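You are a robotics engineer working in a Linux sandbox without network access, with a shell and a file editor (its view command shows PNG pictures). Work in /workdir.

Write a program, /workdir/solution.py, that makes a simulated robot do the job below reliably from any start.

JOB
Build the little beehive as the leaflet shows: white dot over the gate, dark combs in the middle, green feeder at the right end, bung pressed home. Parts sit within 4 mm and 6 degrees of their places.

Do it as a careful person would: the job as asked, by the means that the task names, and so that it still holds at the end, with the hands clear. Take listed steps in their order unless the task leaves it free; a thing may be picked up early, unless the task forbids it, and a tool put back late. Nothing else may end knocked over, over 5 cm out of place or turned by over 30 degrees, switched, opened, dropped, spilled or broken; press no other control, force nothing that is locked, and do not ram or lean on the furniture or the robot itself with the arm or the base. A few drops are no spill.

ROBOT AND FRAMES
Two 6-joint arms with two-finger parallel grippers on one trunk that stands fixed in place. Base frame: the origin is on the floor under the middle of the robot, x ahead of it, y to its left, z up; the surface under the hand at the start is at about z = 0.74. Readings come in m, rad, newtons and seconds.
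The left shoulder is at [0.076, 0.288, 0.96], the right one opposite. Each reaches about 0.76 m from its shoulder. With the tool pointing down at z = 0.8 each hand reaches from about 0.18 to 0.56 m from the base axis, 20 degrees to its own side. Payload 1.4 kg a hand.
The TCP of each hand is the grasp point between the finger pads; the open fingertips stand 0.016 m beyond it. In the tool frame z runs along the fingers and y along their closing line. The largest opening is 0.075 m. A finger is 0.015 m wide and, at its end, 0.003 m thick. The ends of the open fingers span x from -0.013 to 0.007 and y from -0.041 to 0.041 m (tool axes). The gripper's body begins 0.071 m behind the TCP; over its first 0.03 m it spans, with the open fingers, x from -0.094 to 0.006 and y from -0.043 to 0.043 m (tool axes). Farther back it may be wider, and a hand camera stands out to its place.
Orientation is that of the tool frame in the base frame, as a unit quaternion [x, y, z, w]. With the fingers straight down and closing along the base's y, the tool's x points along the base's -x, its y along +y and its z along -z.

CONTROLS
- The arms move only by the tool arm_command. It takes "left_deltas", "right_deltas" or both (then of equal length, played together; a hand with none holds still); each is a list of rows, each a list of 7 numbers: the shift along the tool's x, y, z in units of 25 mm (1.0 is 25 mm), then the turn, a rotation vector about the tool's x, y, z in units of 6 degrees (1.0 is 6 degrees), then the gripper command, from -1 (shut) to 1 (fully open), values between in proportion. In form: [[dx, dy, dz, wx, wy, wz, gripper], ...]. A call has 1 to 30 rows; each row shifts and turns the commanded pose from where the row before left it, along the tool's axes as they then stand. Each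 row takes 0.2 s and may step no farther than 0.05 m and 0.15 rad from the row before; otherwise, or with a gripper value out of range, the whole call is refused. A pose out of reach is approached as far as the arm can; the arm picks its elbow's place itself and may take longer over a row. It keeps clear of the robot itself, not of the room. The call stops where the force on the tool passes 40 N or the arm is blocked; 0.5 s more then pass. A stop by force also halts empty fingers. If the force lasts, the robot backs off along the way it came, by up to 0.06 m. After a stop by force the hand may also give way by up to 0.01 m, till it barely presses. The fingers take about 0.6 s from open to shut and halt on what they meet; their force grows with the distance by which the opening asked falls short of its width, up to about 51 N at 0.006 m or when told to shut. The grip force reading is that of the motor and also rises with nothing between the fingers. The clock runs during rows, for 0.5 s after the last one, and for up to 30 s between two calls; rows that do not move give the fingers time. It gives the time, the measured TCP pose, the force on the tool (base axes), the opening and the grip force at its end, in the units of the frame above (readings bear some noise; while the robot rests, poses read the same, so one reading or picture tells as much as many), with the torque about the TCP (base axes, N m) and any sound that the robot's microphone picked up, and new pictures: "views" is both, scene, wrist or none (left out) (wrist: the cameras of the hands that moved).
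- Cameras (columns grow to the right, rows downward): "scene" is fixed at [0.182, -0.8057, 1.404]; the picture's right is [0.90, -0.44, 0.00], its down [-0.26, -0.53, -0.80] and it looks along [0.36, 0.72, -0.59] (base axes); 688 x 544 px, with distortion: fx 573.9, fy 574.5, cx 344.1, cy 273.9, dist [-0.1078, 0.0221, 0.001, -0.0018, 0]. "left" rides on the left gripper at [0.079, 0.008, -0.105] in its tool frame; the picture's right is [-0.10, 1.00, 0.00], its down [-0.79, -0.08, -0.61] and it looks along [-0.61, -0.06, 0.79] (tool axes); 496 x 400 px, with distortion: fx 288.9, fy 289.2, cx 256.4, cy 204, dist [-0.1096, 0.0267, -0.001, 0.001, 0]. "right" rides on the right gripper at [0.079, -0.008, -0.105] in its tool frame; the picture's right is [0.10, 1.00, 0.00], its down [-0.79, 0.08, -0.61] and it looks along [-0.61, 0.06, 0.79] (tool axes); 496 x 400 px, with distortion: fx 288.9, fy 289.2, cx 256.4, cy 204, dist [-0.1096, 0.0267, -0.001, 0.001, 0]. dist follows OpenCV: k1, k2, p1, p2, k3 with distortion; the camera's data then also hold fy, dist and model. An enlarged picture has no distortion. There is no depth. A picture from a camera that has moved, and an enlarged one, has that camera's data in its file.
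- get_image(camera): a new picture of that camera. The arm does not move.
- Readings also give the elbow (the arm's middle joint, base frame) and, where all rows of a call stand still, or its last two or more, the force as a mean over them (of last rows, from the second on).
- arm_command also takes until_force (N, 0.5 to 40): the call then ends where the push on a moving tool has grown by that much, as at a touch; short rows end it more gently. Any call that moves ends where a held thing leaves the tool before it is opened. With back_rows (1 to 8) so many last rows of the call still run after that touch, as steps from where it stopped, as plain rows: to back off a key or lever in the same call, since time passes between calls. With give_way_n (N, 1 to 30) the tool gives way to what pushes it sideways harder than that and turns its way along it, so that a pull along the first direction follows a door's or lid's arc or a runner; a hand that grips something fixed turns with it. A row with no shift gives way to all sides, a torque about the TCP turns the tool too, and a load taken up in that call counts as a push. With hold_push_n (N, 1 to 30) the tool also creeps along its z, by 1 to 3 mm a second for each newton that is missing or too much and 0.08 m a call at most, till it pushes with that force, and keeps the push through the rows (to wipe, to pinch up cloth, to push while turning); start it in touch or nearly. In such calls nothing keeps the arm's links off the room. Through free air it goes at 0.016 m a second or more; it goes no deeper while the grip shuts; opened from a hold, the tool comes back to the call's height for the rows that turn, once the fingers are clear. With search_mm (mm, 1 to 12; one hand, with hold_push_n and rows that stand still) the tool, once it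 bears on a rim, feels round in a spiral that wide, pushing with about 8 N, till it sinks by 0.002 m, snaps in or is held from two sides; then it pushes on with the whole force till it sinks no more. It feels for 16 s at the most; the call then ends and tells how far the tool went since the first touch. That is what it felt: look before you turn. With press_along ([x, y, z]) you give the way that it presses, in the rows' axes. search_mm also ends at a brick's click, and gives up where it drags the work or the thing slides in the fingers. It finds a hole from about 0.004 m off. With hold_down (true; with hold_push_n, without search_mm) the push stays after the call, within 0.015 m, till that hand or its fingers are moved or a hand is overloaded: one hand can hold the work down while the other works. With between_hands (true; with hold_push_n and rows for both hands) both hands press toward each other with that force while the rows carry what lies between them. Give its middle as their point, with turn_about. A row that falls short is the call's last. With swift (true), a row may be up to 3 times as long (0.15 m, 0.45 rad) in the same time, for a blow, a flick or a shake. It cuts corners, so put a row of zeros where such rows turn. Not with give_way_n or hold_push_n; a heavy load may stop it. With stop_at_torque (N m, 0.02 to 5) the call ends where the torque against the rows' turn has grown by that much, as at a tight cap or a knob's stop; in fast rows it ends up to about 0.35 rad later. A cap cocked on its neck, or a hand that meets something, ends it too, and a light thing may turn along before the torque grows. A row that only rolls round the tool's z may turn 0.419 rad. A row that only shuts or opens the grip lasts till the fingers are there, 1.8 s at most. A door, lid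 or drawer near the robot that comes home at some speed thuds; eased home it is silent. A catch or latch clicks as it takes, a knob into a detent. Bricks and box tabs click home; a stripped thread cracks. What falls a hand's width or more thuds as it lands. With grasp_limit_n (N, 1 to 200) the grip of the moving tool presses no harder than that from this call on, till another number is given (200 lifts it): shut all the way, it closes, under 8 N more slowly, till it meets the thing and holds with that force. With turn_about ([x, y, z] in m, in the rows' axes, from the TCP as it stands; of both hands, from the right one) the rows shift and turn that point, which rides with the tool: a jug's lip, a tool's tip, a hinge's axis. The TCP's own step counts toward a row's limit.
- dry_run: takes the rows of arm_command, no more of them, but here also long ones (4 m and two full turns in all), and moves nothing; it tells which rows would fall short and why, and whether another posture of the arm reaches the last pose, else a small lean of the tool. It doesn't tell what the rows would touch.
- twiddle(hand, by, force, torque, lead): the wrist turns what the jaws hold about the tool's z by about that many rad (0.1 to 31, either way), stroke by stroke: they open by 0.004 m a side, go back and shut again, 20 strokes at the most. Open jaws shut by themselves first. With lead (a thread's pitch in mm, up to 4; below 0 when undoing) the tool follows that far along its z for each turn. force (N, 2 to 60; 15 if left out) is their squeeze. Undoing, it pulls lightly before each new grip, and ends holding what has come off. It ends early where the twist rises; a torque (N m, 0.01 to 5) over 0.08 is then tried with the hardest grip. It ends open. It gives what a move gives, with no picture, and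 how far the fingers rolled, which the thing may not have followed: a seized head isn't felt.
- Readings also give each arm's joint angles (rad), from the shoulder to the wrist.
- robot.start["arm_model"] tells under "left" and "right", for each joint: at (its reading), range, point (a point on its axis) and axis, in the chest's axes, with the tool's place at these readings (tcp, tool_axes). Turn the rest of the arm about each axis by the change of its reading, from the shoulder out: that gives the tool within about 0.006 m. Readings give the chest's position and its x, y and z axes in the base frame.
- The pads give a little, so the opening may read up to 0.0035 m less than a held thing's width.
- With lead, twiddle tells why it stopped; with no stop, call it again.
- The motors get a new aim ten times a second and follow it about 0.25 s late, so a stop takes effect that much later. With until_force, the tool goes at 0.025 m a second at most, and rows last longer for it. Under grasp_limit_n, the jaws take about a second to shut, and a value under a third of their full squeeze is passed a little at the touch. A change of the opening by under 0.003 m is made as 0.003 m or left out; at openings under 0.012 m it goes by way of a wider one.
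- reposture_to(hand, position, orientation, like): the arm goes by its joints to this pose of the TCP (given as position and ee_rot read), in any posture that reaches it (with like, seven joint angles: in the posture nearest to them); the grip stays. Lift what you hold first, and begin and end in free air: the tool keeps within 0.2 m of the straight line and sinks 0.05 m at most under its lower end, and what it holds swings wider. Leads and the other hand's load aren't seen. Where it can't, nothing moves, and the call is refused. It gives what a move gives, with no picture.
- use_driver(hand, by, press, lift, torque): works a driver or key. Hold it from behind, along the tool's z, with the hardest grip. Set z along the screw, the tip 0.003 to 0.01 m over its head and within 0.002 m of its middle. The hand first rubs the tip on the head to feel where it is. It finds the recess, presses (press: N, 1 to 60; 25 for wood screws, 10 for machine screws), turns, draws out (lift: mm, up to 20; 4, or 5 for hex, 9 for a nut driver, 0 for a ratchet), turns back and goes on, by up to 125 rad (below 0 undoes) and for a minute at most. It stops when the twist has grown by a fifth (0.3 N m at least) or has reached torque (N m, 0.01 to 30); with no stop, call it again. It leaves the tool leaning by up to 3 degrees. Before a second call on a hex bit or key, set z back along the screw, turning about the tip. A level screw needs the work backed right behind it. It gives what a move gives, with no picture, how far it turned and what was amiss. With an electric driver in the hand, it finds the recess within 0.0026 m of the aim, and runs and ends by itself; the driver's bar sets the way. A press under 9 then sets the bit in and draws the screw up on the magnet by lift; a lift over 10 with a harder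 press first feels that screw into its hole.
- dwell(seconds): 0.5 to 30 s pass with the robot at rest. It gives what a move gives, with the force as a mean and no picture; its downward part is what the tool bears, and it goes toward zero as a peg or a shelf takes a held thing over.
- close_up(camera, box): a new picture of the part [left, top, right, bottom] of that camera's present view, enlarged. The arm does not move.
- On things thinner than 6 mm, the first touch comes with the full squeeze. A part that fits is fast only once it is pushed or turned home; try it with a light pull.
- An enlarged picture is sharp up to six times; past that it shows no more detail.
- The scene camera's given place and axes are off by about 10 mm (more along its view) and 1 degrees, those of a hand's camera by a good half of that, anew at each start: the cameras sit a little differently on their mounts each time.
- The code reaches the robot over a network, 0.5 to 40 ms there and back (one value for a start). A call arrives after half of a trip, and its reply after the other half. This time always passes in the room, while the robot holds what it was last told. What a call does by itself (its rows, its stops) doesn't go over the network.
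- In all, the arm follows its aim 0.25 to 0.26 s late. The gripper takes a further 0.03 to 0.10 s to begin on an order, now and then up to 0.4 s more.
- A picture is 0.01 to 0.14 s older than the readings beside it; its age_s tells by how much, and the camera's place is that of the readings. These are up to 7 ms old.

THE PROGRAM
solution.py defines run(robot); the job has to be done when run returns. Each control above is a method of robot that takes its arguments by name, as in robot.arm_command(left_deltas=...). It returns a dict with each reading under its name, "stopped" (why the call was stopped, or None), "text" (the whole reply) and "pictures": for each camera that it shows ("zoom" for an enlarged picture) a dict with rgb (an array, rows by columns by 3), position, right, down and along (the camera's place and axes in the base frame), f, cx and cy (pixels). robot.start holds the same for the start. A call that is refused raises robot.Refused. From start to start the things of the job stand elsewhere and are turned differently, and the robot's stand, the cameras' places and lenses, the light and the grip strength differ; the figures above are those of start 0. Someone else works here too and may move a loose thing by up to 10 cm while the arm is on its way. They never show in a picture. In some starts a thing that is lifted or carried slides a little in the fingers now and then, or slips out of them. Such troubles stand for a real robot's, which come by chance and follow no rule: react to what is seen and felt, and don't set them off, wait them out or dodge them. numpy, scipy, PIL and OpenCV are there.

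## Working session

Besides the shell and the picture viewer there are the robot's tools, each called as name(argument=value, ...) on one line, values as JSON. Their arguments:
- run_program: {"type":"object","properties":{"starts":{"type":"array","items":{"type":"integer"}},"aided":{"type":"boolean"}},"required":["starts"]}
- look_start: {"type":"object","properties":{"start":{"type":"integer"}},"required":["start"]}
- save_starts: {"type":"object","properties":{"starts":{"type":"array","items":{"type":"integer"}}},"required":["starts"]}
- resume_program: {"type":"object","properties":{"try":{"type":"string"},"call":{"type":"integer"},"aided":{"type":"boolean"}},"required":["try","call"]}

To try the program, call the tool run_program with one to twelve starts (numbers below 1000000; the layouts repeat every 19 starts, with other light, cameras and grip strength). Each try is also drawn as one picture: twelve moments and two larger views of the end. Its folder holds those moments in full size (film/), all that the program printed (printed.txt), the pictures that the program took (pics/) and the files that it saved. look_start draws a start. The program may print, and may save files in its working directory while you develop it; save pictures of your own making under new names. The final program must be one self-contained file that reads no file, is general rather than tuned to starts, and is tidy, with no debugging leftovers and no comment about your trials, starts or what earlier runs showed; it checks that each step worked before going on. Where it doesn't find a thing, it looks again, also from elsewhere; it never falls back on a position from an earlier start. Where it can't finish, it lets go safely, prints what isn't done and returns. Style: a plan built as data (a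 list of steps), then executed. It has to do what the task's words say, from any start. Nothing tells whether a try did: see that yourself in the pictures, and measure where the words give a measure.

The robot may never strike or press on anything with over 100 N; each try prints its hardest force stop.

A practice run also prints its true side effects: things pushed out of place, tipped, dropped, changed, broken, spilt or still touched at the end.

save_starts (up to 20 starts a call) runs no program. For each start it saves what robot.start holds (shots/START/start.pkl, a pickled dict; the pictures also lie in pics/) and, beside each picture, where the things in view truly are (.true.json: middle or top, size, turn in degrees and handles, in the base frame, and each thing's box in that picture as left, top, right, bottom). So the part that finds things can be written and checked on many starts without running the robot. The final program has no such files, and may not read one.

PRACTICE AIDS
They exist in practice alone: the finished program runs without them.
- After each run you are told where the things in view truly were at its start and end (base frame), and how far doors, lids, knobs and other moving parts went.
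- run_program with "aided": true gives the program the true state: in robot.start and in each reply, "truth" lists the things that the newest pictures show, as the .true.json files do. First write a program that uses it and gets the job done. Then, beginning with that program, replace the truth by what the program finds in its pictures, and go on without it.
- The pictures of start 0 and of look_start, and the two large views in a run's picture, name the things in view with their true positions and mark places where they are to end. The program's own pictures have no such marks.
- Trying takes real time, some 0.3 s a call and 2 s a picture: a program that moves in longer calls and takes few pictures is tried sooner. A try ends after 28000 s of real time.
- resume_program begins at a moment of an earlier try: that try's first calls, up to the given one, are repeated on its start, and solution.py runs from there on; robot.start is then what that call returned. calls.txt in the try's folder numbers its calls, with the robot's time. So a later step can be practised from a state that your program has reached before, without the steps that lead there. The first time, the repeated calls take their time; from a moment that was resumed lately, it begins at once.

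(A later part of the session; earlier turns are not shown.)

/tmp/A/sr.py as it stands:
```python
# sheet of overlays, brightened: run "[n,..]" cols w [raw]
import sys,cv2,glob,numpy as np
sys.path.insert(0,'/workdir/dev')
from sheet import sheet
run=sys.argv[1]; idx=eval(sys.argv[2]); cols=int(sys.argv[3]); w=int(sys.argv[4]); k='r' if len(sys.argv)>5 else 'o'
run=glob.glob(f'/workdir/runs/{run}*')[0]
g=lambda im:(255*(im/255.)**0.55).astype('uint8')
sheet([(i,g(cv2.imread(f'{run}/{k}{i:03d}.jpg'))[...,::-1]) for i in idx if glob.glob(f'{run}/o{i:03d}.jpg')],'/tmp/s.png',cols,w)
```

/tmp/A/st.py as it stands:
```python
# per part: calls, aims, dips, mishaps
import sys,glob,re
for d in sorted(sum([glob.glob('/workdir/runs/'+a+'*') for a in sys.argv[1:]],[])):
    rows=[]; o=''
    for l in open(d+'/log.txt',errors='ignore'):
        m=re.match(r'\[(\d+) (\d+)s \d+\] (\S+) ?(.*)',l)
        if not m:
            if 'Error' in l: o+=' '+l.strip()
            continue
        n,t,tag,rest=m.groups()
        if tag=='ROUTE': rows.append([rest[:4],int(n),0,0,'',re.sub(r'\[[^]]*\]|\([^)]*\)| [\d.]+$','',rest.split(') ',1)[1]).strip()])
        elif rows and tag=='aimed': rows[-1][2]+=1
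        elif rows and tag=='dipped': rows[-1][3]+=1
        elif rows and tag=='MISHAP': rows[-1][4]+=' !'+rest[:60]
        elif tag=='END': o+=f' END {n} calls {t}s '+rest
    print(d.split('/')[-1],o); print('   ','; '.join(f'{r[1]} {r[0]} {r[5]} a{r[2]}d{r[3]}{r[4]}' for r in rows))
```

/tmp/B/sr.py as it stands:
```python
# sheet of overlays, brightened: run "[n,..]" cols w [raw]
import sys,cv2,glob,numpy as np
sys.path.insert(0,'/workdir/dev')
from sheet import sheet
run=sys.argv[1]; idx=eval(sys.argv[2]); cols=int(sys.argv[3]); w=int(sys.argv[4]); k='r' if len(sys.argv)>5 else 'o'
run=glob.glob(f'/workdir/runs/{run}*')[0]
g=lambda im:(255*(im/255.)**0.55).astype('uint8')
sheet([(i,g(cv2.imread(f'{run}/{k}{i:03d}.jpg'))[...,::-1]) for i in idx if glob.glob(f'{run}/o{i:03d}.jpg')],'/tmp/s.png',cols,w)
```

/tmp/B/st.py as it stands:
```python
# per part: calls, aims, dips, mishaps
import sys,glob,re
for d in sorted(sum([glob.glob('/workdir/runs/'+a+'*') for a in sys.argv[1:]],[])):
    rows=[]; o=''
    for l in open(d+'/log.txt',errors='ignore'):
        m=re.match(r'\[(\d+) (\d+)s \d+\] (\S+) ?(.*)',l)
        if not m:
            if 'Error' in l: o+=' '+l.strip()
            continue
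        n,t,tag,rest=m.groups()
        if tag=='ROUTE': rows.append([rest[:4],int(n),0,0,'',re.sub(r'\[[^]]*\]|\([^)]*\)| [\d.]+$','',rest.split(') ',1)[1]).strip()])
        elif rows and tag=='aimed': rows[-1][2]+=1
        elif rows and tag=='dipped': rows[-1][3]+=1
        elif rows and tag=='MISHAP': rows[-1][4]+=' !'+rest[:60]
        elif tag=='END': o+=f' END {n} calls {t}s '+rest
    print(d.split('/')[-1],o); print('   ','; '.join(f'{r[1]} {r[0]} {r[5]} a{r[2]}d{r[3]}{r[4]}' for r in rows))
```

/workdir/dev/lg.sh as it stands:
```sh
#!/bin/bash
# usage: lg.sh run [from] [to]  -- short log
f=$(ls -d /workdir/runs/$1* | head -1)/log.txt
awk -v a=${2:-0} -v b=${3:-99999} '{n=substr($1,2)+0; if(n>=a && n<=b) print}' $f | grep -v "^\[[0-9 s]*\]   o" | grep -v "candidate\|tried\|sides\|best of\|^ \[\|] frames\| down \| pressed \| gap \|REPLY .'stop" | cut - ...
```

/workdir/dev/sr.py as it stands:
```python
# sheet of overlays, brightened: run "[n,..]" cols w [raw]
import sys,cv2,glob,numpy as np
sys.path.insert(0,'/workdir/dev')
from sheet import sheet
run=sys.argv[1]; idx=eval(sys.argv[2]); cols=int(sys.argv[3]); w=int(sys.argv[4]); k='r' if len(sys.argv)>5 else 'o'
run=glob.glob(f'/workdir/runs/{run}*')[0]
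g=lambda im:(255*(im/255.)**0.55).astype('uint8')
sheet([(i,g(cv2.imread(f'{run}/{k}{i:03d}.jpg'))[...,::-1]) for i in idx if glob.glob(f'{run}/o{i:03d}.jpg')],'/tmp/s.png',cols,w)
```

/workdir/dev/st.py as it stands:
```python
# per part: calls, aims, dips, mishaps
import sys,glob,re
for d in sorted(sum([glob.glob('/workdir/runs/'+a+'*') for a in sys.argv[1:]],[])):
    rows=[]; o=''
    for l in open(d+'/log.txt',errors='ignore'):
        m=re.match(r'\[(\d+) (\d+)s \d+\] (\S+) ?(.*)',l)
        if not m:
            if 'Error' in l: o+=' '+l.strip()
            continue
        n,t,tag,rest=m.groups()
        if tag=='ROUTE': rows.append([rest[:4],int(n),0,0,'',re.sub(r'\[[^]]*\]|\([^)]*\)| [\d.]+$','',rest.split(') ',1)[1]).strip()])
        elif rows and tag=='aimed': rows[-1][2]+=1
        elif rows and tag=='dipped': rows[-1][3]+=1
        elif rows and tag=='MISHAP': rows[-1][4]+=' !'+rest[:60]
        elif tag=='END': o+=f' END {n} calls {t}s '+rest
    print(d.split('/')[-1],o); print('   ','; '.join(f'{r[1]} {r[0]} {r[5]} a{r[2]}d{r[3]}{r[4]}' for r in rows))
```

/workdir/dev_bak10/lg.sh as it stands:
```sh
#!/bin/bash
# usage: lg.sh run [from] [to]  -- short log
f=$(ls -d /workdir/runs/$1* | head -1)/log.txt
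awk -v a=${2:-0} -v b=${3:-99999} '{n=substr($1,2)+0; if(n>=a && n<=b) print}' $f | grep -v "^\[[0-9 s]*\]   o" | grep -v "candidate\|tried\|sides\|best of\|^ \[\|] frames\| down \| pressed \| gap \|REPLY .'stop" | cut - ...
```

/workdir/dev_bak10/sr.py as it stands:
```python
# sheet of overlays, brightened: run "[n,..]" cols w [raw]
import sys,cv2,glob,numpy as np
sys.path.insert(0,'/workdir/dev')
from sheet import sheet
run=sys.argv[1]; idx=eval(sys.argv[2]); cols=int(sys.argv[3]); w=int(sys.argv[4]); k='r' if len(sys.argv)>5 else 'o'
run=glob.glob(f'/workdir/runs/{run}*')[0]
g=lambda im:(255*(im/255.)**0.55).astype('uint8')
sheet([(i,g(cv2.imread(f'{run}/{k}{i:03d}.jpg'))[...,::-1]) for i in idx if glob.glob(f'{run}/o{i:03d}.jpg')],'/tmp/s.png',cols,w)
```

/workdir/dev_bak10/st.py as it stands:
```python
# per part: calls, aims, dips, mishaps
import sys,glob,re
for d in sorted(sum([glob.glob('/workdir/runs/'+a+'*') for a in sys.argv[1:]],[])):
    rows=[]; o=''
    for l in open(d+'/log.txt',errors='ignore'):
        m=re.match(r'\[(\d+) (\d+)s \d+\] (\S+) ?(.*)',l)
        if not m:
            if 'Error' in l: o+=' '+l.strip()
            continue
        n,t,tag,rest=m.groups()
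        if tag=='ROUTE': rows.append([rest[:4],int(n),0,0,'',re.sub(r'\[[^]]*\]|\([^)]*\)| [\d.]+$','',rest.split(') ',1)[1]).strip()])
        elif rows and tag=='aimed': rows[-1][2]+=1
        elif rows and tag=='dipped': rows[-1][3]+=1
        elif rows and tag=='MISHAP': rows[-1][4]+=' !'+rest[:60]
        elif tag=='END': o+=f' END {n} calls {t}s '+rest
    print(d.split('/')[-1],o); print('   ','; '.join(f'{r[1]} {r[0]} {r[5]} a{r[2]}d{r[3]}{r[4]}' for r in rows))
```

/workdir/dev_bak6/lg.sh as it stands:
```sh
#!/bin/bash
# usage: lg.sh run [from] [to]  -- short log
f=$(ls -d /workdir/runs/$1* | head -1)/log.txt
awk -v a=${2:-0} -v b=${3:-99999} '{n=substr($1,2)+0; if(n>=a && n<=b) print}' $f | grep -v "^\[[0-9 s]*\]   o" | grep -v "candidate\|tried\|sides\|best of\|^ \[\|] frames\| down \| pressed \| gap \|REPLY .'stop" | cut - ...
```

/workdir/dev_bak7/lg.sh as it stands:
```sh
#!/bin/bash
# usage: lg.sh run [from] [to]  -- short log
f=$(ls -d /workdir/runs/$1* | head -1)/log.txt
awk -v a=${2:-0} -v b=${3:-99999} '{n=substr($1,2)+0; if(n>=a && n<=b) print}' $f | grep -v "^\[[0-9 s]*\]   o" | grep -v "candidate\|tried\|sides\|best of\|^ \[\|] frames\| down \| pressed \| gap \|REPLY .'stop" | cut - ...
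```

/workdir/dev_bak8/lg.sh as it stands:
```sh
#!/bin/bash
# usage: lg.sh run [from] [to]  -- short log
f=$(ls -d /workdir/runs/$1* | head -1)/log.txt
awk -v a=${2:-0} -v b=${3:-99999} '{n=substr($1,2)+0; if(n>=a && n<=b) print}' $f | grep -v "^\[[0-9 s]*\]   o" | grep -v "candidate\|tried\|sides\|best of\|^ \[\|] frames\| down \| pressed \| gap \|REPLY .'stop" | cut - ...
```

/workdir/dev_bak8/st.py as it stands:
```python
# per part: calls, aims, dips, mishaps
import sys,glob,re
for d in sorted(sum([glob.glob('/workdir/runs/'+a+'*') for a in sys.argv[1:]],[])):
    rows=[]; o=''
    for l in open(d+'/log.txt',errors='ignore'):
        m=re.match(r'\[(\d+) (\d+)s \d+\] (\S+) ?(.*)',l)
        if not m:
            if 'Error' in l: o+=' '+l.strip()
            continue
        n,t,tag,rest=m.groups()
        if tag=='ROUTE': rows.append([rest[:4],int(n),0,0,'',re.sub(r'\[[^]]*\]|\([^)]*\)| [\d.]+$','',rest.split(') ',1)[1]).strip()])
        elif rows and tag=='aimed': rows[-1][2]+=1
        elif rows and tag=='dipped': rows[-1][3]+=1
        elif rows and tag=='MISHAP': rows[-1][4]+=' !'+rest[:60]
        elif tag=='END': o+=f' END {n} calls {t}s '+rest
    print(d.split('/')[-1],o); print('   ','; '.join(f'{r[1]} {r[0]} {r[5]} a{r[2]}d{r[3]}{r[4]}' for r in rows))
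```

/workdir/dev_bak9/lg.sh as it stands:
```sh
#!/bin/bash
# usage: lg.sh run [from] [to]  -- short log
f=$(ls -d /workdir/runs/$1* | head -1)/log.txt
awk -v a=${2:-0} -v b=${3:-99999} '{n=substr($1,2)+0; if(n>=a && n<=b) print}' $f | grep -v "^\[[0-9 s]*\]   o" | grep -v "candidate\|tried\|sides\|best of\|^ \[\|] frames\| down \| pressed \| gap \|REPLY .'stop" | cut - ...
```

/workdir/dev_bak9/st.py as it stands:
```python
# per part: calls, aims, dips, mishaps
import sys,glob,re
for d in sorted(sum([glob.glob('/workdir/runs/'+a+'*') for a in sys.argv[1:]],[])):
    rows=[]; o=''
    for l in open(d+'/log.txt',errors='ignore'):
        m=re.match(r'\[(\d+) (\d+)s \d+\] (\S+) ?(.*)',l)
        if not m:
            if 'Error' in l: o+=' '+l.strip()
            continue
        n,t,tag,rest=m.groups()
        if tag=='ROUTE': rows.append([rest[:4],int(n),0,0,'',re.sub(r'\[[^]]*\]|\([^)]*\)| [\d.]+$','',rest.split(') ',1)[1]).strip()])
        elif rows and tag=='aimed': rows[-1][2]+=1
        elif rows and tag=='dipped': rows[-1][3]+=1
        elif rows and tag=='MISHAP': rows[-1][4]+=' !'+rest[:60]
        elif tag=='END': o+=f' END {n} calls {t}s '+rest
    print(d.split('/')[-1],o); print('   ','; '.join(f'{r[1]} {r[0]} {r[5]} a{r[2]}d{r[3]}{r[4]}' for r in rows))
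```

run_program(starts=[2131,2132,2133,2134,2135,2136], aided=true)

```text
start 2131: the program ran to its end; ended at 1341 s after 703 calls; force stops 0; side effects: none; picture: runs/045_start2131/film.png
truly, at the start (base frame, m): hive floor middle [0.652, 0.007, 0.758], turned -95.0 degrees; entrance gate middle [0.479, 0.104, 0.765], turned -86.0 degrees; hive box middle [0.699, 0.39, 0.795], turned 89.0 degrees; foundation frame middle [0.451, -0.131, 0.797], turned -90.0 degrees; foundation frame middle [0.45, -0.254, 0.797], turned -90.0 degrees; comb frame middle [0.45, -0.172, 0.797], turned -90.0 degrees; comb frame middle [0.449, -0.336, 0.797], turned -90.0 degrees; foundation frame middle [0.449, -0.295, 0.797], turned -90.0 degrees; frame feeder middle [0.45, -0.213, 0.797], turned -90.0 degrees; crown board middle [0.505, 0.386, 0.752], turned -103.0 degrees; hive roof middle [0.819, -0.305, 0.785], turned -2.0 degrees; cork bung middle [0.402, -0.002, 0.755], turned -118.0 degrees; gate block middle [0.479, 0.104, 0.748], turned -86.0 degrees; frame rack middle [0.45, -0.233, 0.789], turned -90.0 degrees
truly, at the end (base frame, m): hive floor middle [0.608, -0.033, 0.758], turned 128.0 degrees; hive box middle [0.594, -0.043, 0.813], turned 128.0 degrees; hive roof middle [0.595, -0.045, 0.901], turned 127.0 degrees; frame rack middle [0.451, -0.233, 0.789], turned -90.0 degrees; gate block middle [0.478, 0.104, 0.748], turned -86.0 degrees
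The beehive is built.

start 2132: the program ran to its end; ended at 1979 s after 808 calls; force stops 0; side effects: none; picture: runs/045_start2132/film.png
truly, at the start (base frame, m): hive floor middle [0.67, 0.003, 0.758], turned 98.0 degrees; entrance gate middle [0.472, 0.191, 0.765], turned -118.0 degrees; hive box middle [0.7, 0.332, 0.795], turned 70.0 degrees; foundation frame middle [0.462, -0.134, 0.797], turned -93.0 degrees; foundation frame middle [0.455, -0.257, 0.797], turned -93.0 degrees; comb frame middle [0.46, -0.175, 0.797], turned -93.0 degrees; comb frame middle [0.451, -0.339, 0.797], turned -93.0 degrees; foundation frame middle [0.453, -0.298, 0.797], turned -93.0 degrees; frame feeder middle [0.458, -0.216, 0.797], turned -93.0 degrees; crown board middle [0.471, 0.385, 0.752], turned -80.0 degrees; hive roof middle [0.702, -0.339, 0.785], turned 90.0 degrees; cork bung middle [0.437, -0.005, 0.755], turned 174.0 degrees; gate block middle [0.472, 0.191, 0.748], turned -118.0 degrees; frame rack middle [0.457, -0.236, 0.789], turned -93.0 degrees
truly, at the end (base frame, m): hive floor middle [0.591, 0.035, 0.758], turned 119.0 degrees; hive box middle [0.576, 0.026, 0.813], turned 119.0 degrees; foundation frame middle [0.551, 0.069, 0.817], turned -61.0 degrees; foundation frame middle [0.6, -0.02, 0.817], turned -61.0 degrees; comb frame middle [0.568, 0.041, 0.817], turned -61.0 degrees; comb frame middle [0.585, 0.011, 0.817], turned -61.0 degrees; foundation frame middle [0.619, -0.048, 0.817], turned -61.0 degrees; frame feeder middle [0.535, 0.1, 0.817], turned -61.0 degrees; crown board middle [0.507, 0.312, 0.762], turned -62.0 degrees; hive roof middle [0.702, -0.339, 0.785], turned 90.0 degrees; cork bung middle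 [0.437, -0.005, 0.755], turned 174.0 degrees; gate block middle [0.477, 0.187, 0.748], turned -122.0 degrees; frame rack middle [0.458, -0.236, 0.789], turned -93.0 degrees
Not done: crown board, bung, roof

start 2133: the program ran to its end; ended at 1042 s after 501 calls; force stops 0; side effects: none; picture: runs/045_start2133/film.png
truly, at the start (base frame, m): hive floor middle [0.615, 0.052, 0.758], turned -88.0 degrees; entrance gate middle [0.426, 0.059, 0.765], turned -83.0 degrees; hive box middle [0.61, 0.371, 0.795], turned -83.0 degrees; foundation frame middle [0.422, -0.15, 0.797], turned -96.0 degrees; foundation frame middle [0.409, -0.272, 0.797], turned -96.0 degrees; comb frame middle [0.418, -0.191, 0.797], turned -96.0 degrees; comb frame middle [0.4, -0.354, 0.797], turned -96.0 degrees; foundation frame middle [0.405, -0.313, 0.797], turned -96.0 degrees; frame feeder middle [0.414, -0.232, 0.797], turned -96.0 degrees; crown board middle [0.415, 0.339, 0.752], turned -94.0 degrees; hive roof middle [0.658, -0.375, 0.785], turned 124.0 degrees; cork bung middle [0.431, -0.026, 0.755], turned -151.0 degrees; gate block middle [0.426, 0.059, 0.748], turned -83.0 degrees; frame rack middle [0.411, -0.252, 0.789], turned -96.0 degrees
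truly, at the end (base frame, m): hive floor middle [0.579, 0.023, 0.758], turned -76.0 degrees; entrance gate middle [0.513, 0.007, 0.778], turned -76.0 degrees; hive box middle [0.596, 0.027, 0.813], turned -76.0 degrees; hive roof middle [0.597, 0.026, 0.901], turned -77.0 degrees; frame rack middle [0.415, -0.252, 0.789], turned -96.0 degrees
The beehive is built.

start 2134: the program ran to its end; ended at 1089 s after 528 calls; force stops 0; side effects: none; picture: runs/045_start2134/film.png
truly, at the start (base frame, m): hive floor middle [0.616, 0.04, 0.758], turned -83.0 degrees; entrance gate middle [0.446, 0.116, 0.765], turned -87.0 degrees; hive box middle [0.707, 0.456, 0.795], turned 13.0 degrees; foundation frame middle [0.403, -0.16, 0.797], turned -90.0 degrees; foundation frame middle [0.403, -0.283, 0.797], turned -90.0 degrees; comb frame middle [0.403, -0.201, 0.797], turned -90.0 degrees; comb frame middle [0.403, -0.365, 0.797], turned -90.0 degrees; foundation frame middle [0.403, -0.324, 0.797], turned -90.0 degrees; frame feeder middle [0.403, -0.242, 0.797], turned -90.0 degrees; crown board middle [0.462, 0.406, 0.752], turned -82.0 degrees; hive roof middle [0.6, -0.27, 0.785], turned -79.0 degrees; cork bung middle [0.42, -0.024, 0.755], turned -63.0 degrees; frame rack middle [0.403, -0.262, 0.789], turned -90.0 degrees; gate block middle [0.446, 0.116, 0.748], turned -87.0 degrees
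truly, at the end (base frame, m): hive floor middle [0.61, 0.018, 0.758], turned -76.0 degrees; entrance gate middle [0.545, 0.001, 0.778], turned -76.0 degrees; hive box middle [0.627, 0.021, 0.813], turned -76.0 degrees; hive roof middle [0.629, 0.022, 0.901], turned 104.0 degrees; gate block middle [0.445, 0.116, 0.748], turned -87.0 degrees; frame rack middle [0.398, -0.262, 0.789], turned -90.0 degrees
The beehive is built.

start 2135: the program ran to its end; ended at 3581 s after 2024 calls; force stops 0; side effects: none; picture: runs/045_start2135/film.png
truly, at the start (base frame, m): hive floor middle [0.58, 0.208, 0.758], turned -84.0 degrees; entrance gate middle [0.378, 0.235, 0.765], turned -93.0 degrees; hive box middle [0.669, 0.513, 0.795], turned -94.0 degrees; foundation frame middle [0.433, -0.017, 0.797], turned -87.0 degrees; foundation frame middle [0.439, -0.139, 0.797], turned -87.0 degrees; comb frame middle [0.435, -0.058, 0.797], turned -87.0 degrees; comb frame middle [0.444, -0.221, 0.797], turned -87.0 degrees; foundation frame middle [0.442, -0.18, 0.797], turned -87.0 degrees; frame feeder middle [0.437, -0.099, 0.797], turned -87.0 degrees; crown board middle [0.464, 0.574, 0.752], turned -107.0 degrees; hive roof middle [0.654, -0.13, 0.785], turned 103.0 degrees; cork bung middle [0.391, 0.064, 0.755], turned 34.0 degrees; gate block middle [0.378, 0.235, 0.748], turned -93.0 degrees; frame rack middle [0.438, -0.119, 0.789], turned -87.0 degrees
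truly, at the end (base frame, m): hive floor middle [0.561, 0.175, 0.758], turned -68.0 degrees; entrance gate middle [0.499, 0.149, 0.778], turned 112.0 degrees; hive box middle [0.577, 0.181, 0.813], turned -68.0 degrees; foundation frame middle [0.433, -0.017, 0.797], turned -87.0 degrees; foundation frame middle [0.44, -0.139, 0.797], turned -87.0 degrees; comb frame middle [0.584, 0.166, 0.817], turned -68.0 degrees; comb frame middle [0.363, 0.323, 0.788], turned -27.0 degrees; foundation frame middle [0.442, -0.18, 0.797], turned -87.0 degrees; frame feeder middle [0.437, -0.099, 0.797], turned -87.0 degrees; crown board middle [0.464, 0.574, 0.752], turned -107.0 degrees; hive roof middle [0.654, -0.13, 0.785], turned 103.0 degrees; cork bung middle [0.391, 0.064, 0.755], turned 34.0 degrees; frame rack middle [0.438, -0.119, 0.789], turned -87.0 degrees
Not found: the comb
Not done: comb, foundation, foundation, foundation, feeder, crown board, bung, roof

start 2136: the program ran to its end; ended at 1007 s after 500 calls; force stops 0; side effects: none; picture: runs/045_start2136/film.png
truly, at the start (base frame, m): hive floor middle [0.664, 0.054, 0.758], turned -88.0 degrees; entrance gate middle [0.48, 0.104, 0.765], turned -88.0 degrees; hive box middle [0.737, 0.383, 0.795], turned 59.0 degrees; foundation frame middle [0.526, -0.189, 0.797], turned -93.0 degrees; foundation frame middle [0.52, -0.312, 0.797], turned -93.0 degrees; comb frame middle [0.524, -0.23, 0.797], turned -93.0 degrees; comb frame middle [0.516, -0.394, 0.797], turned -93.0 degrees; foundation frame middle [0.518, -0.353, 0.797], turned -93.0 degrees; frame feeder middle [0.522, -0.271, 0.797], turned -93.0 degrees; crown board middle [0.528, 0.34, 0.752], turned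 -90.0 degrees; hive roof middle [0.785, -0.306, 0.785], turned 175.0 degrees; cork bung middle [0.478, -0.085, 0.755], turned 69.0 degrees; gate block middle [0.48, 0.104, 0.748], turned -88.0 degrees; frame rack middle [0.521, -0.292, 0.789], turned -93.0 degrees
truly, at the end (base frame, m): hive floor middle [0.615, -0.022, 0.758], turned -43.0 degrees; entrance gate middle [0.568, -0.071, 0.778], turned 137.0 degrees; hive box middle [0.626, -0.009, 0.813], turned -43.0 degrees; hive roof middle [0.626, -0.007, 0.901], turned -43.0 degrees; frame rack middle [0.5, -0.292, 0.789], turned -93.0 degrees; gate block middle [0.48, 0.104, 0.748], turned -88.0 degrees
The beehive is built.
```

```bash
cd /workdir/dev; python3 st.py 045
```

```text
045_start2131  END 703 calls 1341s []
    31 floo r45s>l45> a0d0; 55 floo l45> a0d0; 81 gate l54> a2d1; 114 box  l54> a1d1; 143 comb r45> a2d2; 182 comb r45> a2d3; 217 foun r45> a8d13 !the foundation does not go in; 304 foun > a7d12; 377 foun r45> a2d4; 417 foun r45> a2d3; 453 feed r45> a2d2; 493 crow l45> a0d0 !something has been moved; 519 crow l45> a1d1; 545 bung r45> a1d1; 588 roof r70=l54> a4d2; 664 roof l54> a3d2
045_start2132  END 808 calls 1979s ['crown board', 'bung', 'roof']
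    31 floo l35s> a0d0; 54 gate l54> a1d2; 85 box  l45>l54> a0d0; 105 box  l54> a1d1; 131 comb r45> a2d4; 172 comb r45> a2d3; 204 foun r45> a3d2; 251 foun r45> a2d2; 284 foun r54> a2d2; 314 feed r54> a2d2; 346 crow l45> a0d0 !stopped in row 20 (left hand): the held thing left the tool;; 382 crow l45> a0d0 !the fingers did not get to the crown board; 408 crow l45> a0d0 !the fingers did not get to the crown board; 435 crow l45> a0d0 !the fingers did not get to the crown board; 462 crow l54> a0d0 !the fingers did not get to the crown board; 488 crow l35> a0d0 !the fingers did not get to the crown board; 569 crow l45> a0d0 !something has been moved; 640 crow l45> a0d0 !something has been moved; 713 crow l54> a0d0 !the fingers did not get to the crown board; 739 crow l45> a0d0 !the fingers did not get to the crown board; 766 crow l45> a0d0 !the fingers did not get to the crown board; 793 crow l45> a0d0 !the fingers did not get to the crown board
045_start2133  END 501 calls 1042s []
    42 floo l25s> a0d0; 71 gate l35> a1d1; 98 box  l35> a1d2; 127 comb r54> a0d0 !something has been moved; 152 comb r54> a2d3; 186 comb r54> a3d3; 223 foun r62> a2d2; 257 foun r54> a2d3; 293 foun r54> a2d3; 328 feed r54> a3d2; 366 crow l45> a1d1; 395 bung l54> a1d2; 438 roof r54=l70> a3d2
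045_start2134  END 528 calls 1089s []
    30 floo l25s> a0d0; 50 gate l35> a0d0 !something has been moved; 71 gate l35> a0d0 !something has been moved; 90 gate l35> a2d3; 127 box  l45> a1d1; 156 comb r54> a2d2; 188 comb r54> a2d3; 224 foun r62> a2d3; 258 foun r62> a2d4; 290 foun r54> a2d3; 321 feed r54> a2d3; 356 crow l45> a1d1; 398 crow l54> a1d1; 422 bung l54> a1d1; 463 roof r54~15=l70> a2d2
045_start2135  END 2024 calls 3581s ['comb', 'foundation', 'foundation', 'foundation', 'feeder', 'crown board', 'bung', 'roof']
    30 floo l12s> a0d0; 54 gate l12> a1d1; 84 box  l45> a0d0 !stopped in row 9 (left hand): the held thing left the tool; ; 112 box  l45> a1d1; 144 comb r70> a0d0 !stopped in row 5 (right hand): the held thing left the tool;; 173 comb r70> a7d13 !the comb does not go in; 252 comb =l35> a2d3; 300 comb l35> a2d3; 347 comb l35> a18d12 !the comb does not go in; 564 comb > a17d12 !the comb does not go in; 760 comb =r62> a16d12 !the comb does not go in; 968 comb > a15d12 !the comb does not go in; 1143 comb > a14d12 !the comb does not go in; 1308 comb =l54> a0d0 !out of reach; 1317 comb > a15d12 !the comb does not go in; 1492 comb > a14d12 !the comb does not go in; 1656 comb =l54> a0d0 !out of reach; 1664 comb > a16d12 !the comb does not go in; 1852 comb > a14d12 !the comb does not go in
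045_start2136  END 500 calls 1007s []
    34 floo l35s>l45> a0d0; 56 floo l45> a0d0; 78 gate r45> a1d1; 112 box  l62> a1d1; 146 comb r54> a2d2; 178 comb r54> a2d2; 209 foun r45> a2d2; 239 foun r54> a2d2; 270 foun r54> a2d2; 303 feed r54> a2d2; 334 crow l54> a1d1; 362 bung r54> a1d1; 402 roof r70=l62> a2d2; 467 roof l62> a3d3
```

```bash
cd /workdir/dev; ./lg.sh 045_start2132 346 470; grep -n "^\[3[4-9][0-9] " ../runs/045_start2132/log.txt | cut -c1-200 | head -70
```

```text
[346 617s 668] ROUTE crown board (468,390,740,100) l45[6 2]>(575,31,868,120) 0.9
[355 646s 690] at grasp [-0.3 -1.7  0.1  0.1 -0.2 -0. ]
[360 658s 706] MISHAP stopped in row 20 (left hand): the held thing left the tool; the commanded pose is now the measured one
[382 717s 750] ROUTE crown board (491,318,740,114) l45[3 6]>(575,31,868,120) 0.9
[393 739s 768] at grasp [-11.8   0.3  -9.3   0.3   3.1   0.1]
[393 739s 768] MISHAP the fingers did not get to the crown board
[408 791s 802] ROUTE crown board (492,317,741,114) l45[5 4]>(575,31,867,120) 0.9
[419 813s 820] at grasp [-12.8  -1.3 -10.1  -0.2   3.5   0.1]
[419 813s 820] MISHAP the fingers did not get to the crown board
[435 866s 853] ROUTE crown board (492,318,741,115) l45[6 0]>(575,31,867,120) 1.0
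[446 888s 870] at grasp [-1.9  1.7 -7.4  1.3  0.5 -0.1]
[446 888s 870] MISHAP the fingers did not get to the crown board
[462 942s 904] ROUTE crown board (496,318,741,116) l54[1 8]>(576,31,867,120) 2.7
215:[340 612s 661] pressed [ 0.4  0.7 -2.6  0.2 -0.1  0.3] | err [ 0.7  1.6 -1.8] t1
216:[345 617s 667]   o147 com:0.7/64/0.4 
217:[345 617s 667] left [ 0.   0.  -0.5 -0.1 -0.2 -0.2] | err [0.3 1.2 1.2] t0
218:[346 617s 668]   o149  
219:[346 617s 668] ROUTE crown board (468,390,740,100) l45[6 2]>(575,31,868,120) 0.9
220:[352 643s 686]   o150  
221:[354 643s 689]   o151  
222:[355 646s 690] at grasp [-0.3 -1.7  0.1  0.1 -0.2 -0. ]
223:[356 647s 691] gap 0.0506
224:[359 650s 696]   o153 cro:1.0/278/0.9 
225:[360 658s 706] MISHAP stopped in row 20 (left hand): the held thing left the tool; the commanded pose is now the measured one
226:[362 660s 708]   o155  
227:[365 668s 713]   o156  
228:[365 668s 714] candidate crown board (469,390,740,100) 0.45 1.00
229:[366 668s 715] best of crown board [3.7] 111 [ 8.7  7.5 -4.4  1.9 -0.4 14.4]
230:[366 668s 715] tried crown board (460,397,736,114) 0.38 0.37
231:[366 668s 715] candidate crown board (467,389,740,100) 0.44 1.00
232:[367 668s 716] best of crown board [3.] 106 [14.7 10.   9.6 -0.6  1.2 13.1]
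233:[367 668s 716] tried crown board (454,402,749,113) 0.32 0.30
234:[367 668s 716] candidate crown board (487,335,740,112) 0.63 0.95
235:[368 668s 717] best of crown board [8.9] 235 [-9.4  0.8  0.1  2.5  2.   1.4]
236:[368 668s 717] tried crown board (490,326,740,113) 0.67 0.89
237:[368 668s 717]   o157 cro:0.7/142/0.4 crow[-8.6  2.1  0.  -0.   0.   0.9] 
238:[372 676s 724]   o158 gat:0.5/105/0.4 cro:0.7/220/0.4 
239:[372 676s 724] best of crown board [6.4] 259 [ 0. -0.  0. -0.  0.  0.]
240:[372 676s 725] best of crown board [6.1 6.4 6.3 6.4 6.5 6.3 6.4] 265 [-3.3  1.1  2.2 -0.   0.   0.2]
241:[379 700s 740]   o160 gat:0.4/78/0.3 cro:0.7/216/0.4 
242:[379 700s 740] best of crown board [6.9] 280 [ 0.2 -0.   0.  -0.   0.   0. ]
243:[379 700s 741] best of crown board [6.9 6.8 6.9 7.  5.7 6.9 7. ] 286 [0.5 0.8 1.9 0.  0.  0. ]
244:[382 717s 750] ROUTE crown board (491,318,740,114) l45[3 6]>(575,31,868,120) 0.9
245:[385 726s 756]   o162  
246:[387 726s 758]   o163 gat:0.3/69/0.2 cro:0.6/217/0.3 BAD gate block
247:[387 726s 758]   o165 cro:0.6/217/0.3 
248:[387 726s 758] best of crown board [6.2] 260 [ 0.2 -0.   0.  -0.   0.  -0. ]
249:[387 726s 759] best of crown board [6.2 5.3 6.1 6.  6.2 4.7 5.9] 267 [-0.5  0.9  2.   0.   0.  -0.1]
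250:[393 739s 768] at grasp [-11.8   0.3  -9.3   0.3   3.1   0.1]
251:[393 739s 768] MISHAP the fingers did not get to the crown board
252:[395 742s 771]   o167  
253:[399 750s 777]   o168 gat:0.4/92/0.4 
254:[399 750s 777] best of crown board [6.8] 273 [-0.2 -0.   0.  -0.   0.   0. ]
255:[399 750s 778] best of crown board [6.8 7.4 7.4 7.5 7.5 7.5 7.4] 308 [-0.7  1.   2.   0.   0.   0.2]
```

View /workdir/runs/045_start2132/film.png

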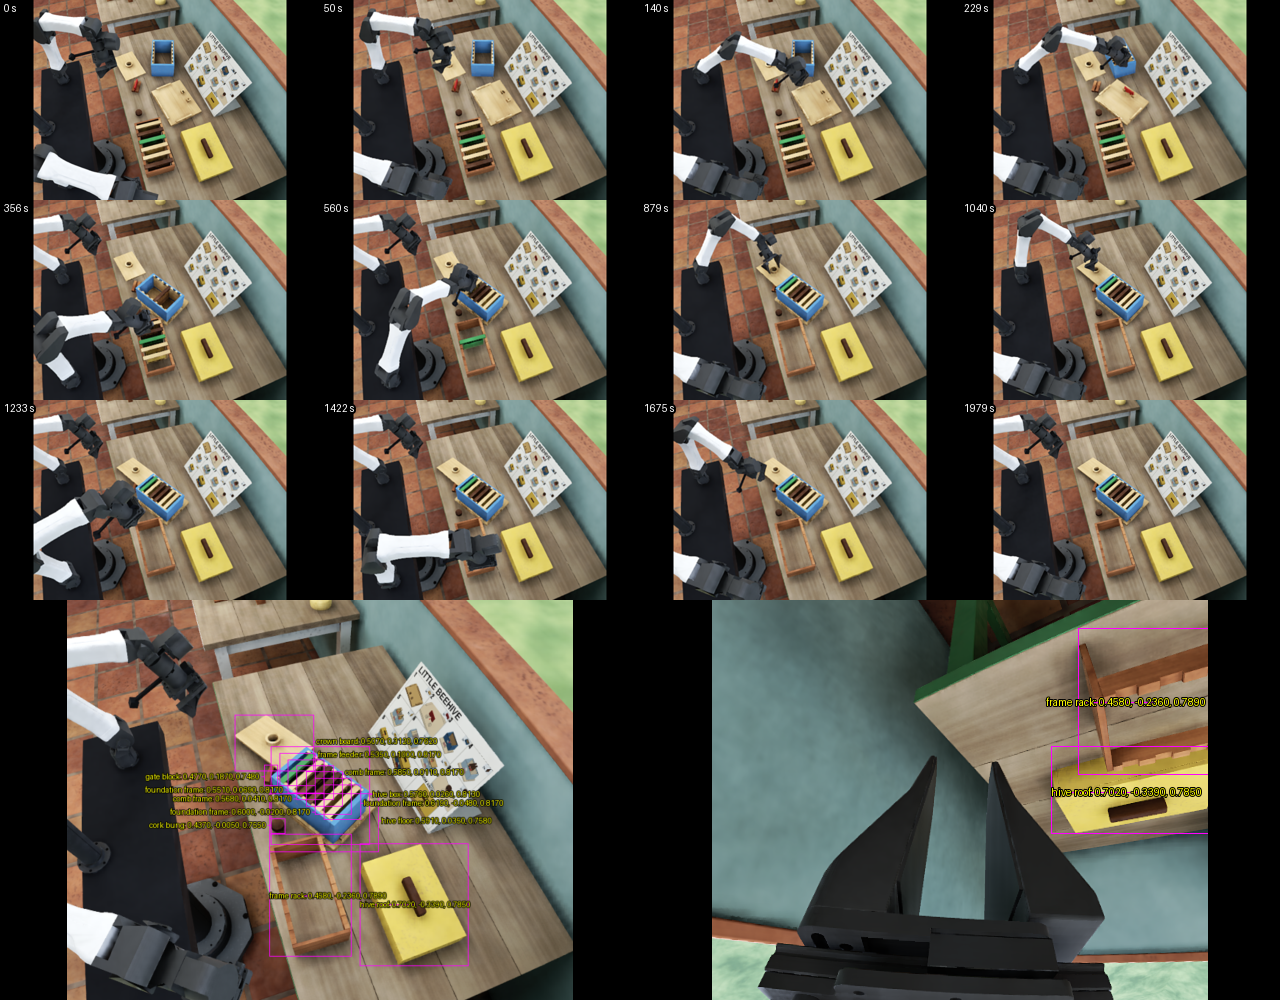

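```bash
cd /workdir/dev; python3 sr.py 045_start2132 "[153,154,157,158,159,160,161,163,164]" 3 500; ./lg.sh 045_start2135 140 570 | cut -c1-170
```

```text
[143 364s 347] left [ 0.2 -0.3 -0.6  0.1 -0.1  0.5] | err [-0.2 -0.2 -1. ] t0
[144 364s 348] ROUTE comb (446,-222,748,93) r70[ 0 28]>(569,207,769,112) 6.5
[153 397s 366] at grasp [ 2.1  0.3  0.7  0.1 -0.4 -0.2]
[155 400s 368] MISHAP stopped in row 5 (right hand): the held thing left the tool; the commanded pose is now the measured one
[173 464s 415] ROUTE comb (443,-223,748,93) r70[ 0 28]>(569,206,769,112) 9.1
[179 478s 426] at grasp [ 0.3  0.   0.6  0.  -0.   0.1]
[191 503s 454] aimed [0.8] [ 2.2 -1.6  8.6 -0.3  0.2  0. ] | err [ 0.7  0.7 -0.7] t1
[192 505s 455] dipped [  0.5   1.  -13.8   1.3   1.1   0. ] | err [ 1.2  0.7 -1. ] t1
[200 517s 469] aimed [0.6] [ 0.6 -1.   6.3 -0.  -0.1 -0. ] | err [ 0.3  0.3 -0.4] t0
[201 519s 471] dipped [ 0.8  0.6 -4.2  0.7  0.3  0. ] | err [-0.2 -0.4 -0.9] t1
[202 520s 472] dipped [-0.3 -0.1 -4.7  0.6  0.3 -0.1] | err [ 0.9  0.3 -1.5] t0
[205 522s 476] aimed [0.7] [-0.3 -1.2  7.5  0.1 -0.2 -0.1] | err [ 1.2  0.4 -0.3] t1
[206 524s 478] dipped [-1.  -0.1 -4.1  0.9  0.2 -0. ] | err [ 0.7  0.5 -1.8] t1
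[207 526s 479] dipped [-0.8 -0.3 -5.   0.8  0.2 -0. ] | err [ 1.4  0.4 -1.7] t1
[212 532s 486] aimed [1.] [ 0.2 -0.7  4.1 -0.2 -0.2 -0. ] | err [ 1.2  0.3 -0.6] t1
[213 534s 487] dipped [ 0.2 -0.1 -2.4  0.1 -0.  -0. ] | err [ 0.4 -0.1 -2.1] t1
[214 535s 488] dipped [ 0.7 -0.9 -3.1 -0.2 -0.2 -0. ] | err [ 0.3 -0.4 -1.8] t1
[225 551s 506] aimed [0.9] [ 1.9 -0.6  8.3 -0.4 -0.1 -0. ] | err [1.1 1.  0.6] t1
[226 553s 507] dipped [ 1.   1.1 -1.3  0.3  0.3  0. ] | err [ 2.1  1.1 -2. ] t1
[227 554s 508] dipped [ 1.2  0.1 -1.3  0.   0.1  0. ] | err [ 1.4  1.3 -2. ] t1
[231 558s 514] aimed [0.6] [ 1.1 -1.2  8.1  0.  -0.4  0. ] | err [-0.2 -0.1 -0.6] t1
[232 560s 515] dipped [ 0.2 -0.3  0.1  0.7 -0.1  0. ] | err [ 0.4 -0.1 -2.6] t1
[233 561s 516] dipped [ 0.4 -0.2 -4.3  0.8 -0.   0.1] | err [ 0.2 -0.3 -3.1] t1
[240 572s 529] aimed [0.9] [-0.5 -0.2  5.5  0.2 -0.4  0.3] | err [ 1.4  0.8 -0.2] t1
[241 574s 531] dipped [-1.3  0.5 -1.1  0.6 -0.1  0.3] | err [ 1.5  0.2 -0.8] t1
[242 575s 532] dipped [-2.1 -0.8 -3.9  0.2 -0.1 -0.1] | err [ 0.6  0.3 -1.6] t1
[242 575s 532] MISHAP the comb does not go in
[252 609s 572] ROUTE comb (565,202,894,113) =(350,-60,920,180)l35[  0 -28]>(568,206,769,-68) 9.0
[264 648s 621] at grasp [-0.1  0.1 -0.5  0.3 -0.1 -0. ]
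[283 684s 661] aimed [0.5] [ 0.1  1.5  6.8  0.  -0.1  0. ] | err [ 0.5 -0.2 -0.4] t0
[284 686s 662] dipped [-2.7 -1.1 -9.  -1.4  1.1  0.1] | err [-0.6  0.3 -1.3] t2
[290 694s 672] aimed [0.8] [ 1.2  0.4  4.7 -0.1  0.   0. ] | err [ 0.8 -1.   0. ] t0
[291 696s 674] dipped [ 0.1 -1.  -5.9 -1.1  0.8  0. ] | err [ 0.4 -0.3 -0.6] t1
[292 698s 676] dipped [ -0.8  -1.2 -13.3  -1.6   1.2   0. ] | err [ 0.1 -1.1 -1. ] t2
[299 706s 686] left [ 0.3 -0.5 -0.2  0.2  0.1  0.2] | err [-0.5 -0.7  0.6] t0
[300 706s 689] ROUTE comb (434,-60,748,93) l35[ 0 14]>(580,174,769,112) 0.7
[308 722s 704] at grasp [-0.6 -0.   0.1 -0.  -0.2 -0.2]
[320 741s 727] aimed [0.4] [-1.4 -1.1  7.8 -0.2  0.1 -0.1] | err [ 1.2 -0.7  0.7] t0
[321 743s 728] dipped [ 1.5  1.5 -6.3  1.  -1.  -0.1] | err [-0.  -0.3 -1.4] t1
[322 744s 730] dipped [  3.3   2.9 -17.8   2.   -1.8  -0. ] | err [ 0.2 -0.5 -1.1] t3
[326 750s 735] aimed [0.8] [-1.2 -0.5  6.7  0.2  0.3 -0.2] | err [-0.4 -0.4  0.1] t0
[327 751s 737] dipped [ 0.8  1.1 -7.9  1.3 -0.9 -0.1] | err [-0.2 -0.7 -1.5] t2
[334 759s 748] left [33.2  1.  -0.1  0.1  0.3 -0. ] | err [-0.3 -0.9  0.7] t0
[347 805s 781] ROUTE comb (566,204,769,112) l35[ 0 14]>(580,174,769,112) 0.7
[355 827s 796] at grasp [ 1.1 -1.1 -0.2  0.1 -0.3  0.3]
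[373 854s 829] aimed [1.6] [-2.9 -3.8  9.7 -1.1  0.8 -0.1] | err [ 1.3 -0.7 -0.4] t0
[383 869s 845] aimed [1.2] [-2.6 -3.2 10.6 -0.6  1.1  0.2] | err [-0.1 -0.4 -0.6] t1
[393 884s 862] aimed [1.4] [-2.9 -3.7 10.9 -0.9  1.1  0.1] | err [ 0.1 -0.2 -0.3] t1
[394 886s 864] dipped [-3.2 -3.8  8.8 -0.8  0.8 -0. ] | err [-0.3  0.3 -1.4] t1
[395 887s 865] dipped [-2.8 -4.8  7.7 -0.8  0.7  0.1] | err [-0.6  1.4 -2.4] t1
[405 902s 881] aimed [2.2] [-4.4 -5.3 13.2 -1.5  1.5  0.1] | err [0.4 1.3 2. ] t1
[415 917s 898] aimed [2.4] [-3.7 -5.2 11.  -1.   1.3  0.1] | err [-0.2  1.6 -0.2] t1
[425 932s 914] aimed [1.7] [-4.4 -4.2 11.  -1.3  1.4 -0.1] | err [ 0.5  0.3 -0.1] t1
[426 934s 916] dipped [-3.9 -5.4  8.9 -1.4  0.5  0. ] | err [ 0.7  1.5 -1.3] t1
[427 935s 918] dipped [-3.8 -6.   8.5 -1.4  0.5  0.1] | err [ 0.6  2.1 -1.7] t1
[437 950s 933] aimed [2.3] [-3.9 -5.2 12.8 -1.8  1.2  0.1] | err [-0.2  1.6  1.7] t1
[447 965s 949] aimed [2.] [-4.5 -4.6 11.  -1.1  0.9 -0.1] | err [ 0.1  0.6 -0.1] t1
[457 980s 965] aimed [2.2] [-4.2 -4.9 11.  -1.2  1.1  0.1] | err [ 0.6  0.4 -0.2] t1
[458 982s 967] dipped [-3.8 -5.9  8.7 -1.4  0.7  0.1] | err [-0.3  1.6 -2.5] t1
[459 983s 968] dipped [-3.1 -7.1  7.9 -1.6 -0.1  0.2] | err [-0.4  2.7 -2.2] t0
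[469 998s 984] aimed [4.4] [-6.  -8.4 13.  -1.9  1.5  0.1] | err [2.1 0.3 1.8] t2
[479 1013s 1001] aimed [2.1] [-5.1 -4.8 11.5 -1.   1.7 -0. ] | err [ 0.9 -0.3  0.3] t2
[489 1028s 1021] aimed [2.] [-5.1 -4.5 11.3 -1.1  1.4 -0.1] | err [0.6 0.7 0.2] t2
[490 1029s 1022] dipped [-5.1 -6.2  8.9 -1.3  1.  -0. ] | err [ 0.5  1.2 -2.3] t1
[491 1031s 1024] dipped [-5.  -7.7  8.4 -1.6  0.5 -0. ] | err [-0.1  2.9 -1.8] t1
[501 1046s 1042] aimed [2.6] [-4.6 -5.6 12.9 -1.7  1.1  0.2] | err [1.  1.  1.8] t1
[511 1060s 1058] aimed [2.4] [-3.9 -5.1 11.  -1.3  1.2  0.2] | err [-0.7  1.2 -0.1] t2
[521 1075s 1076] aimed [2.] [-5.6 -4.5 11.1 -1.2  1.3 -0.2] | err [ 1.   0.6 -0. ] t2
[522 1077s 1078] dipped [-4.1 -6.4  9.1 -1.4  0.9  0. ] | err [-0.2  2.4 -2. ] t1
[523 1078s 1079] dipped [-4.6 -8.1  8.6 -1.8  0.1  0. ] | err [-0.7  2.2 -1.5] t0
[533 1093s 1096] aimed [3.] [-6.6 -6.4 13.1 -1.6  1.6  0.2] | err [-0.7  0.9  1.9] t2
[543 1108s 1111] aimed [2.5] [-5.7 -5.3 11.4 -1.2  1.3  0.1] | err [-0.2  0.6  0.2] t2
[553 1123s 1126] aimed [2.5] [-5.  -5.2 11.  -1.4  1.2 -0.1] | err [ 0.6  0.9 -0.2] t2
[554 1124s 1128] dipped [-4.6 -7.   8.8 -1.7  0.5  0.1] | err [ 0.3  1.5 -1.3] t1
[555 1126s 1129] dipped [-5.1 -8.6  8.4 -1.8  0.5  0.2] | err [ 0.5  2.1 -1.7] t1
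[555 1126s 1129] MISHAP the comb does not go in
[564 1152s 1153] ROUTE comb (560,175,908,112) >(579,173,769,112) 1.4
[565 1156s 1156] NIS left 32
```

View /tmp/s.png

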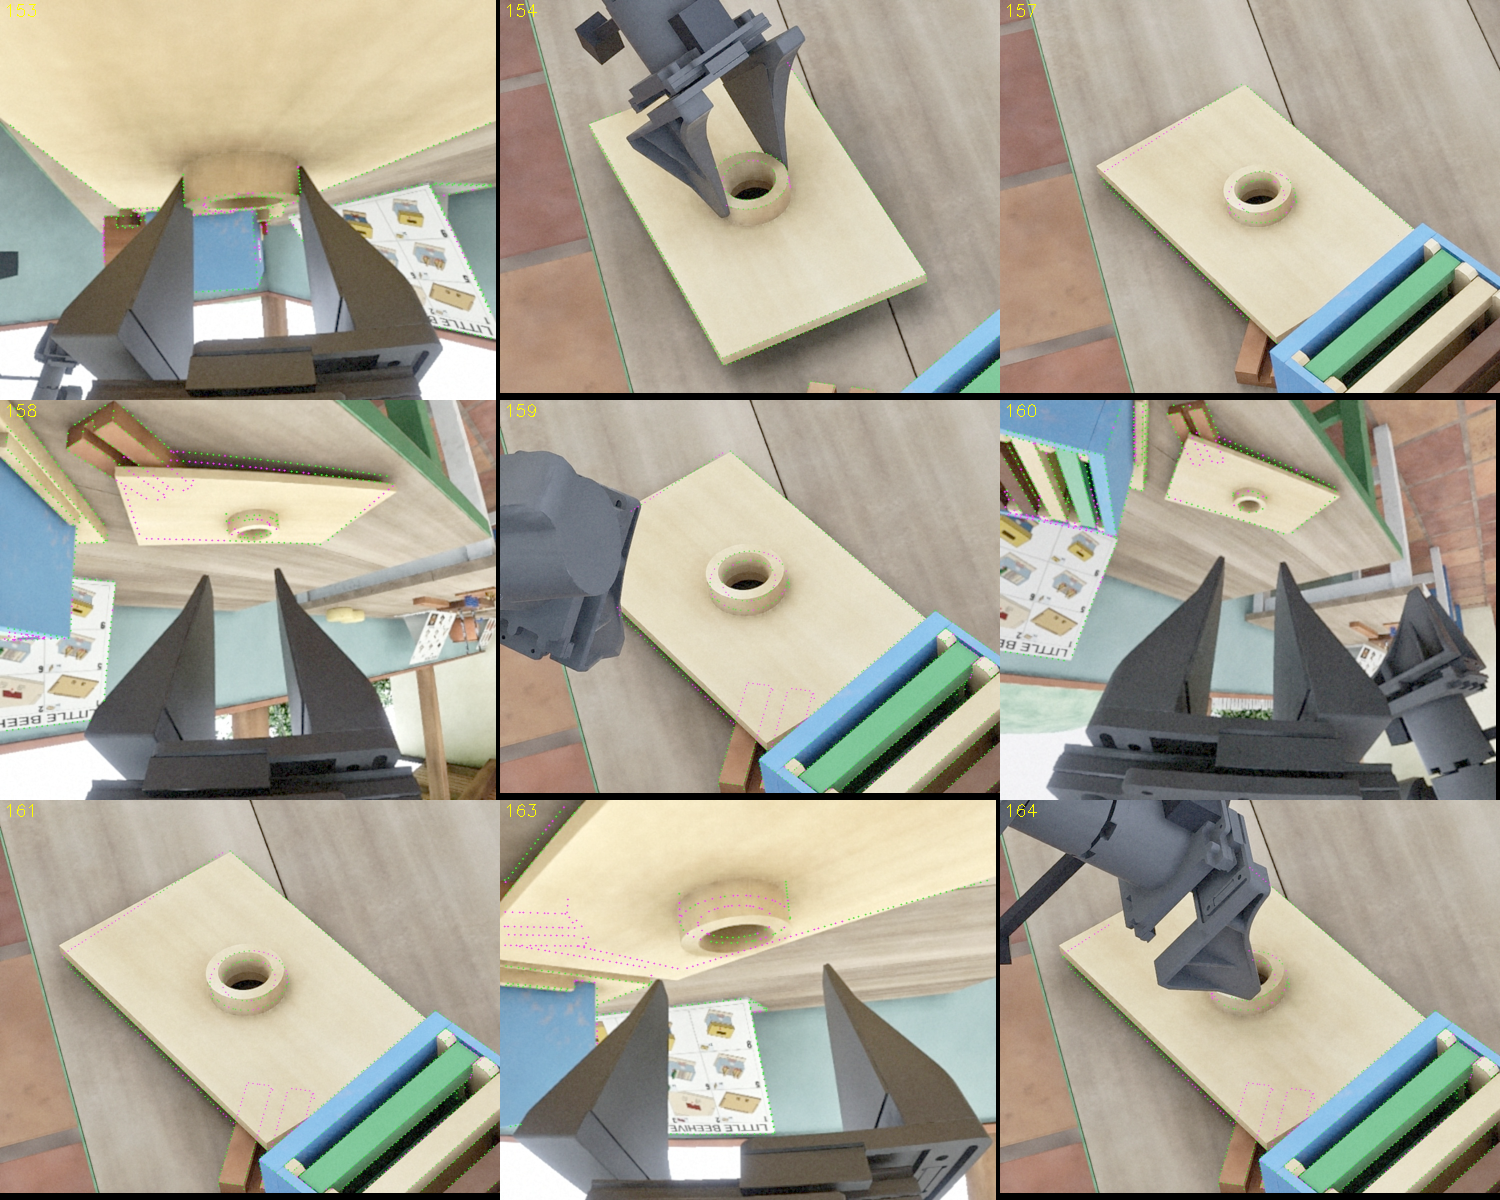

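```bash
cd /workdir/dev; awk '{n=substr($1,2)+0; if(n>=326 && n<=360) print}' ../runs/045_start2135/log.txt | cut -c1-200
```

```text
[326 750s 735] aimed [0.8] [-1.2 -0.5  6.7  0.2  0.3 -0.2] | err [-0.4 -0.4  0.1] t0
[327 751s 737] dipped [ 0.8  1.1 -7.9  1.3 -0.9 -0.1] | err [-0.2 -0.7 -1.5] t2
[328 753s 738] down [ 0.6 -0.9 -0.2 -0.1 -0.1  0.3] | err [-0.4 -0.7 -0.3] t0
[329 754s 740] pressed [ 0.8  0.4 -2.4  0.2 -0.1  0.1] | err [-0.2 -0.8 -1.6] t0
[334 759s 747]   o129 com:0.5/99/0.4 
[334 759s 747] best of comb [6.5] 113 [-0. -0. -0.  0. -0. -0.]
[334 759s 747] best of comb [2.8 6.9 6.7 2.8 8.2 1.7 2.2] 163 [32.6  3.9  0.3 -0.4  0.4  0.2]
[334 759s 748]   o131  comb[ 0.4 -2.6  0.   0.2 -0.3 -0.2] 
[334 759s 748] left [33.2  1.  -0.1  0.1  0.3 -0. ] | err [-0.3 -0.9  0.7] t0
[335 759s 749]   o133  
[339 769s 757]   o134 fou:0.2/14/0.4 
[339 769s 757] best of comb [7.8] 127 [-0. -0. -0.  0. -0. -0.]
[339 769s 758] best of comb [7.9 6.9 6.7 6.7 7.6 6.  6.9] 105 [-1.3 -1.2 -0.2 -0.2  0.5  0.4]
[345 793s 774]   o136 rac:0.3/36/0.4 BAD rack
[345 793s 774]   o138  
[345 793s 774] best of comb [8.2] 210 [-0. -0. -0.  0.  0. -0.]
[345 793s 775] best of comb [8.  7.3 7.7 5.3 3.5 7.7 7.4] 192 [-0.2 -3.2  0.2 -1.4  0.3  1.8]
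[347 805s 781] ROUTE comb (566,204,769,112) l35[ 0 14]>(580,174,769,112) 0.7
[351 822s 791]   o140 flo:0.7/69/0.4 
[353 822s 793]   o141  
[355 827s 796] at grasp [ 1.1 -1.1 -0.2  0.1 -0.3  0.3]
[356 829s 797] gap 0.0189
[359 832s 802]   o143 com:0.9/378/0.8 com:0.2/94/0.2 BAD comb
[359 832s 803]   o145 com:0.9/378/0.8 
```

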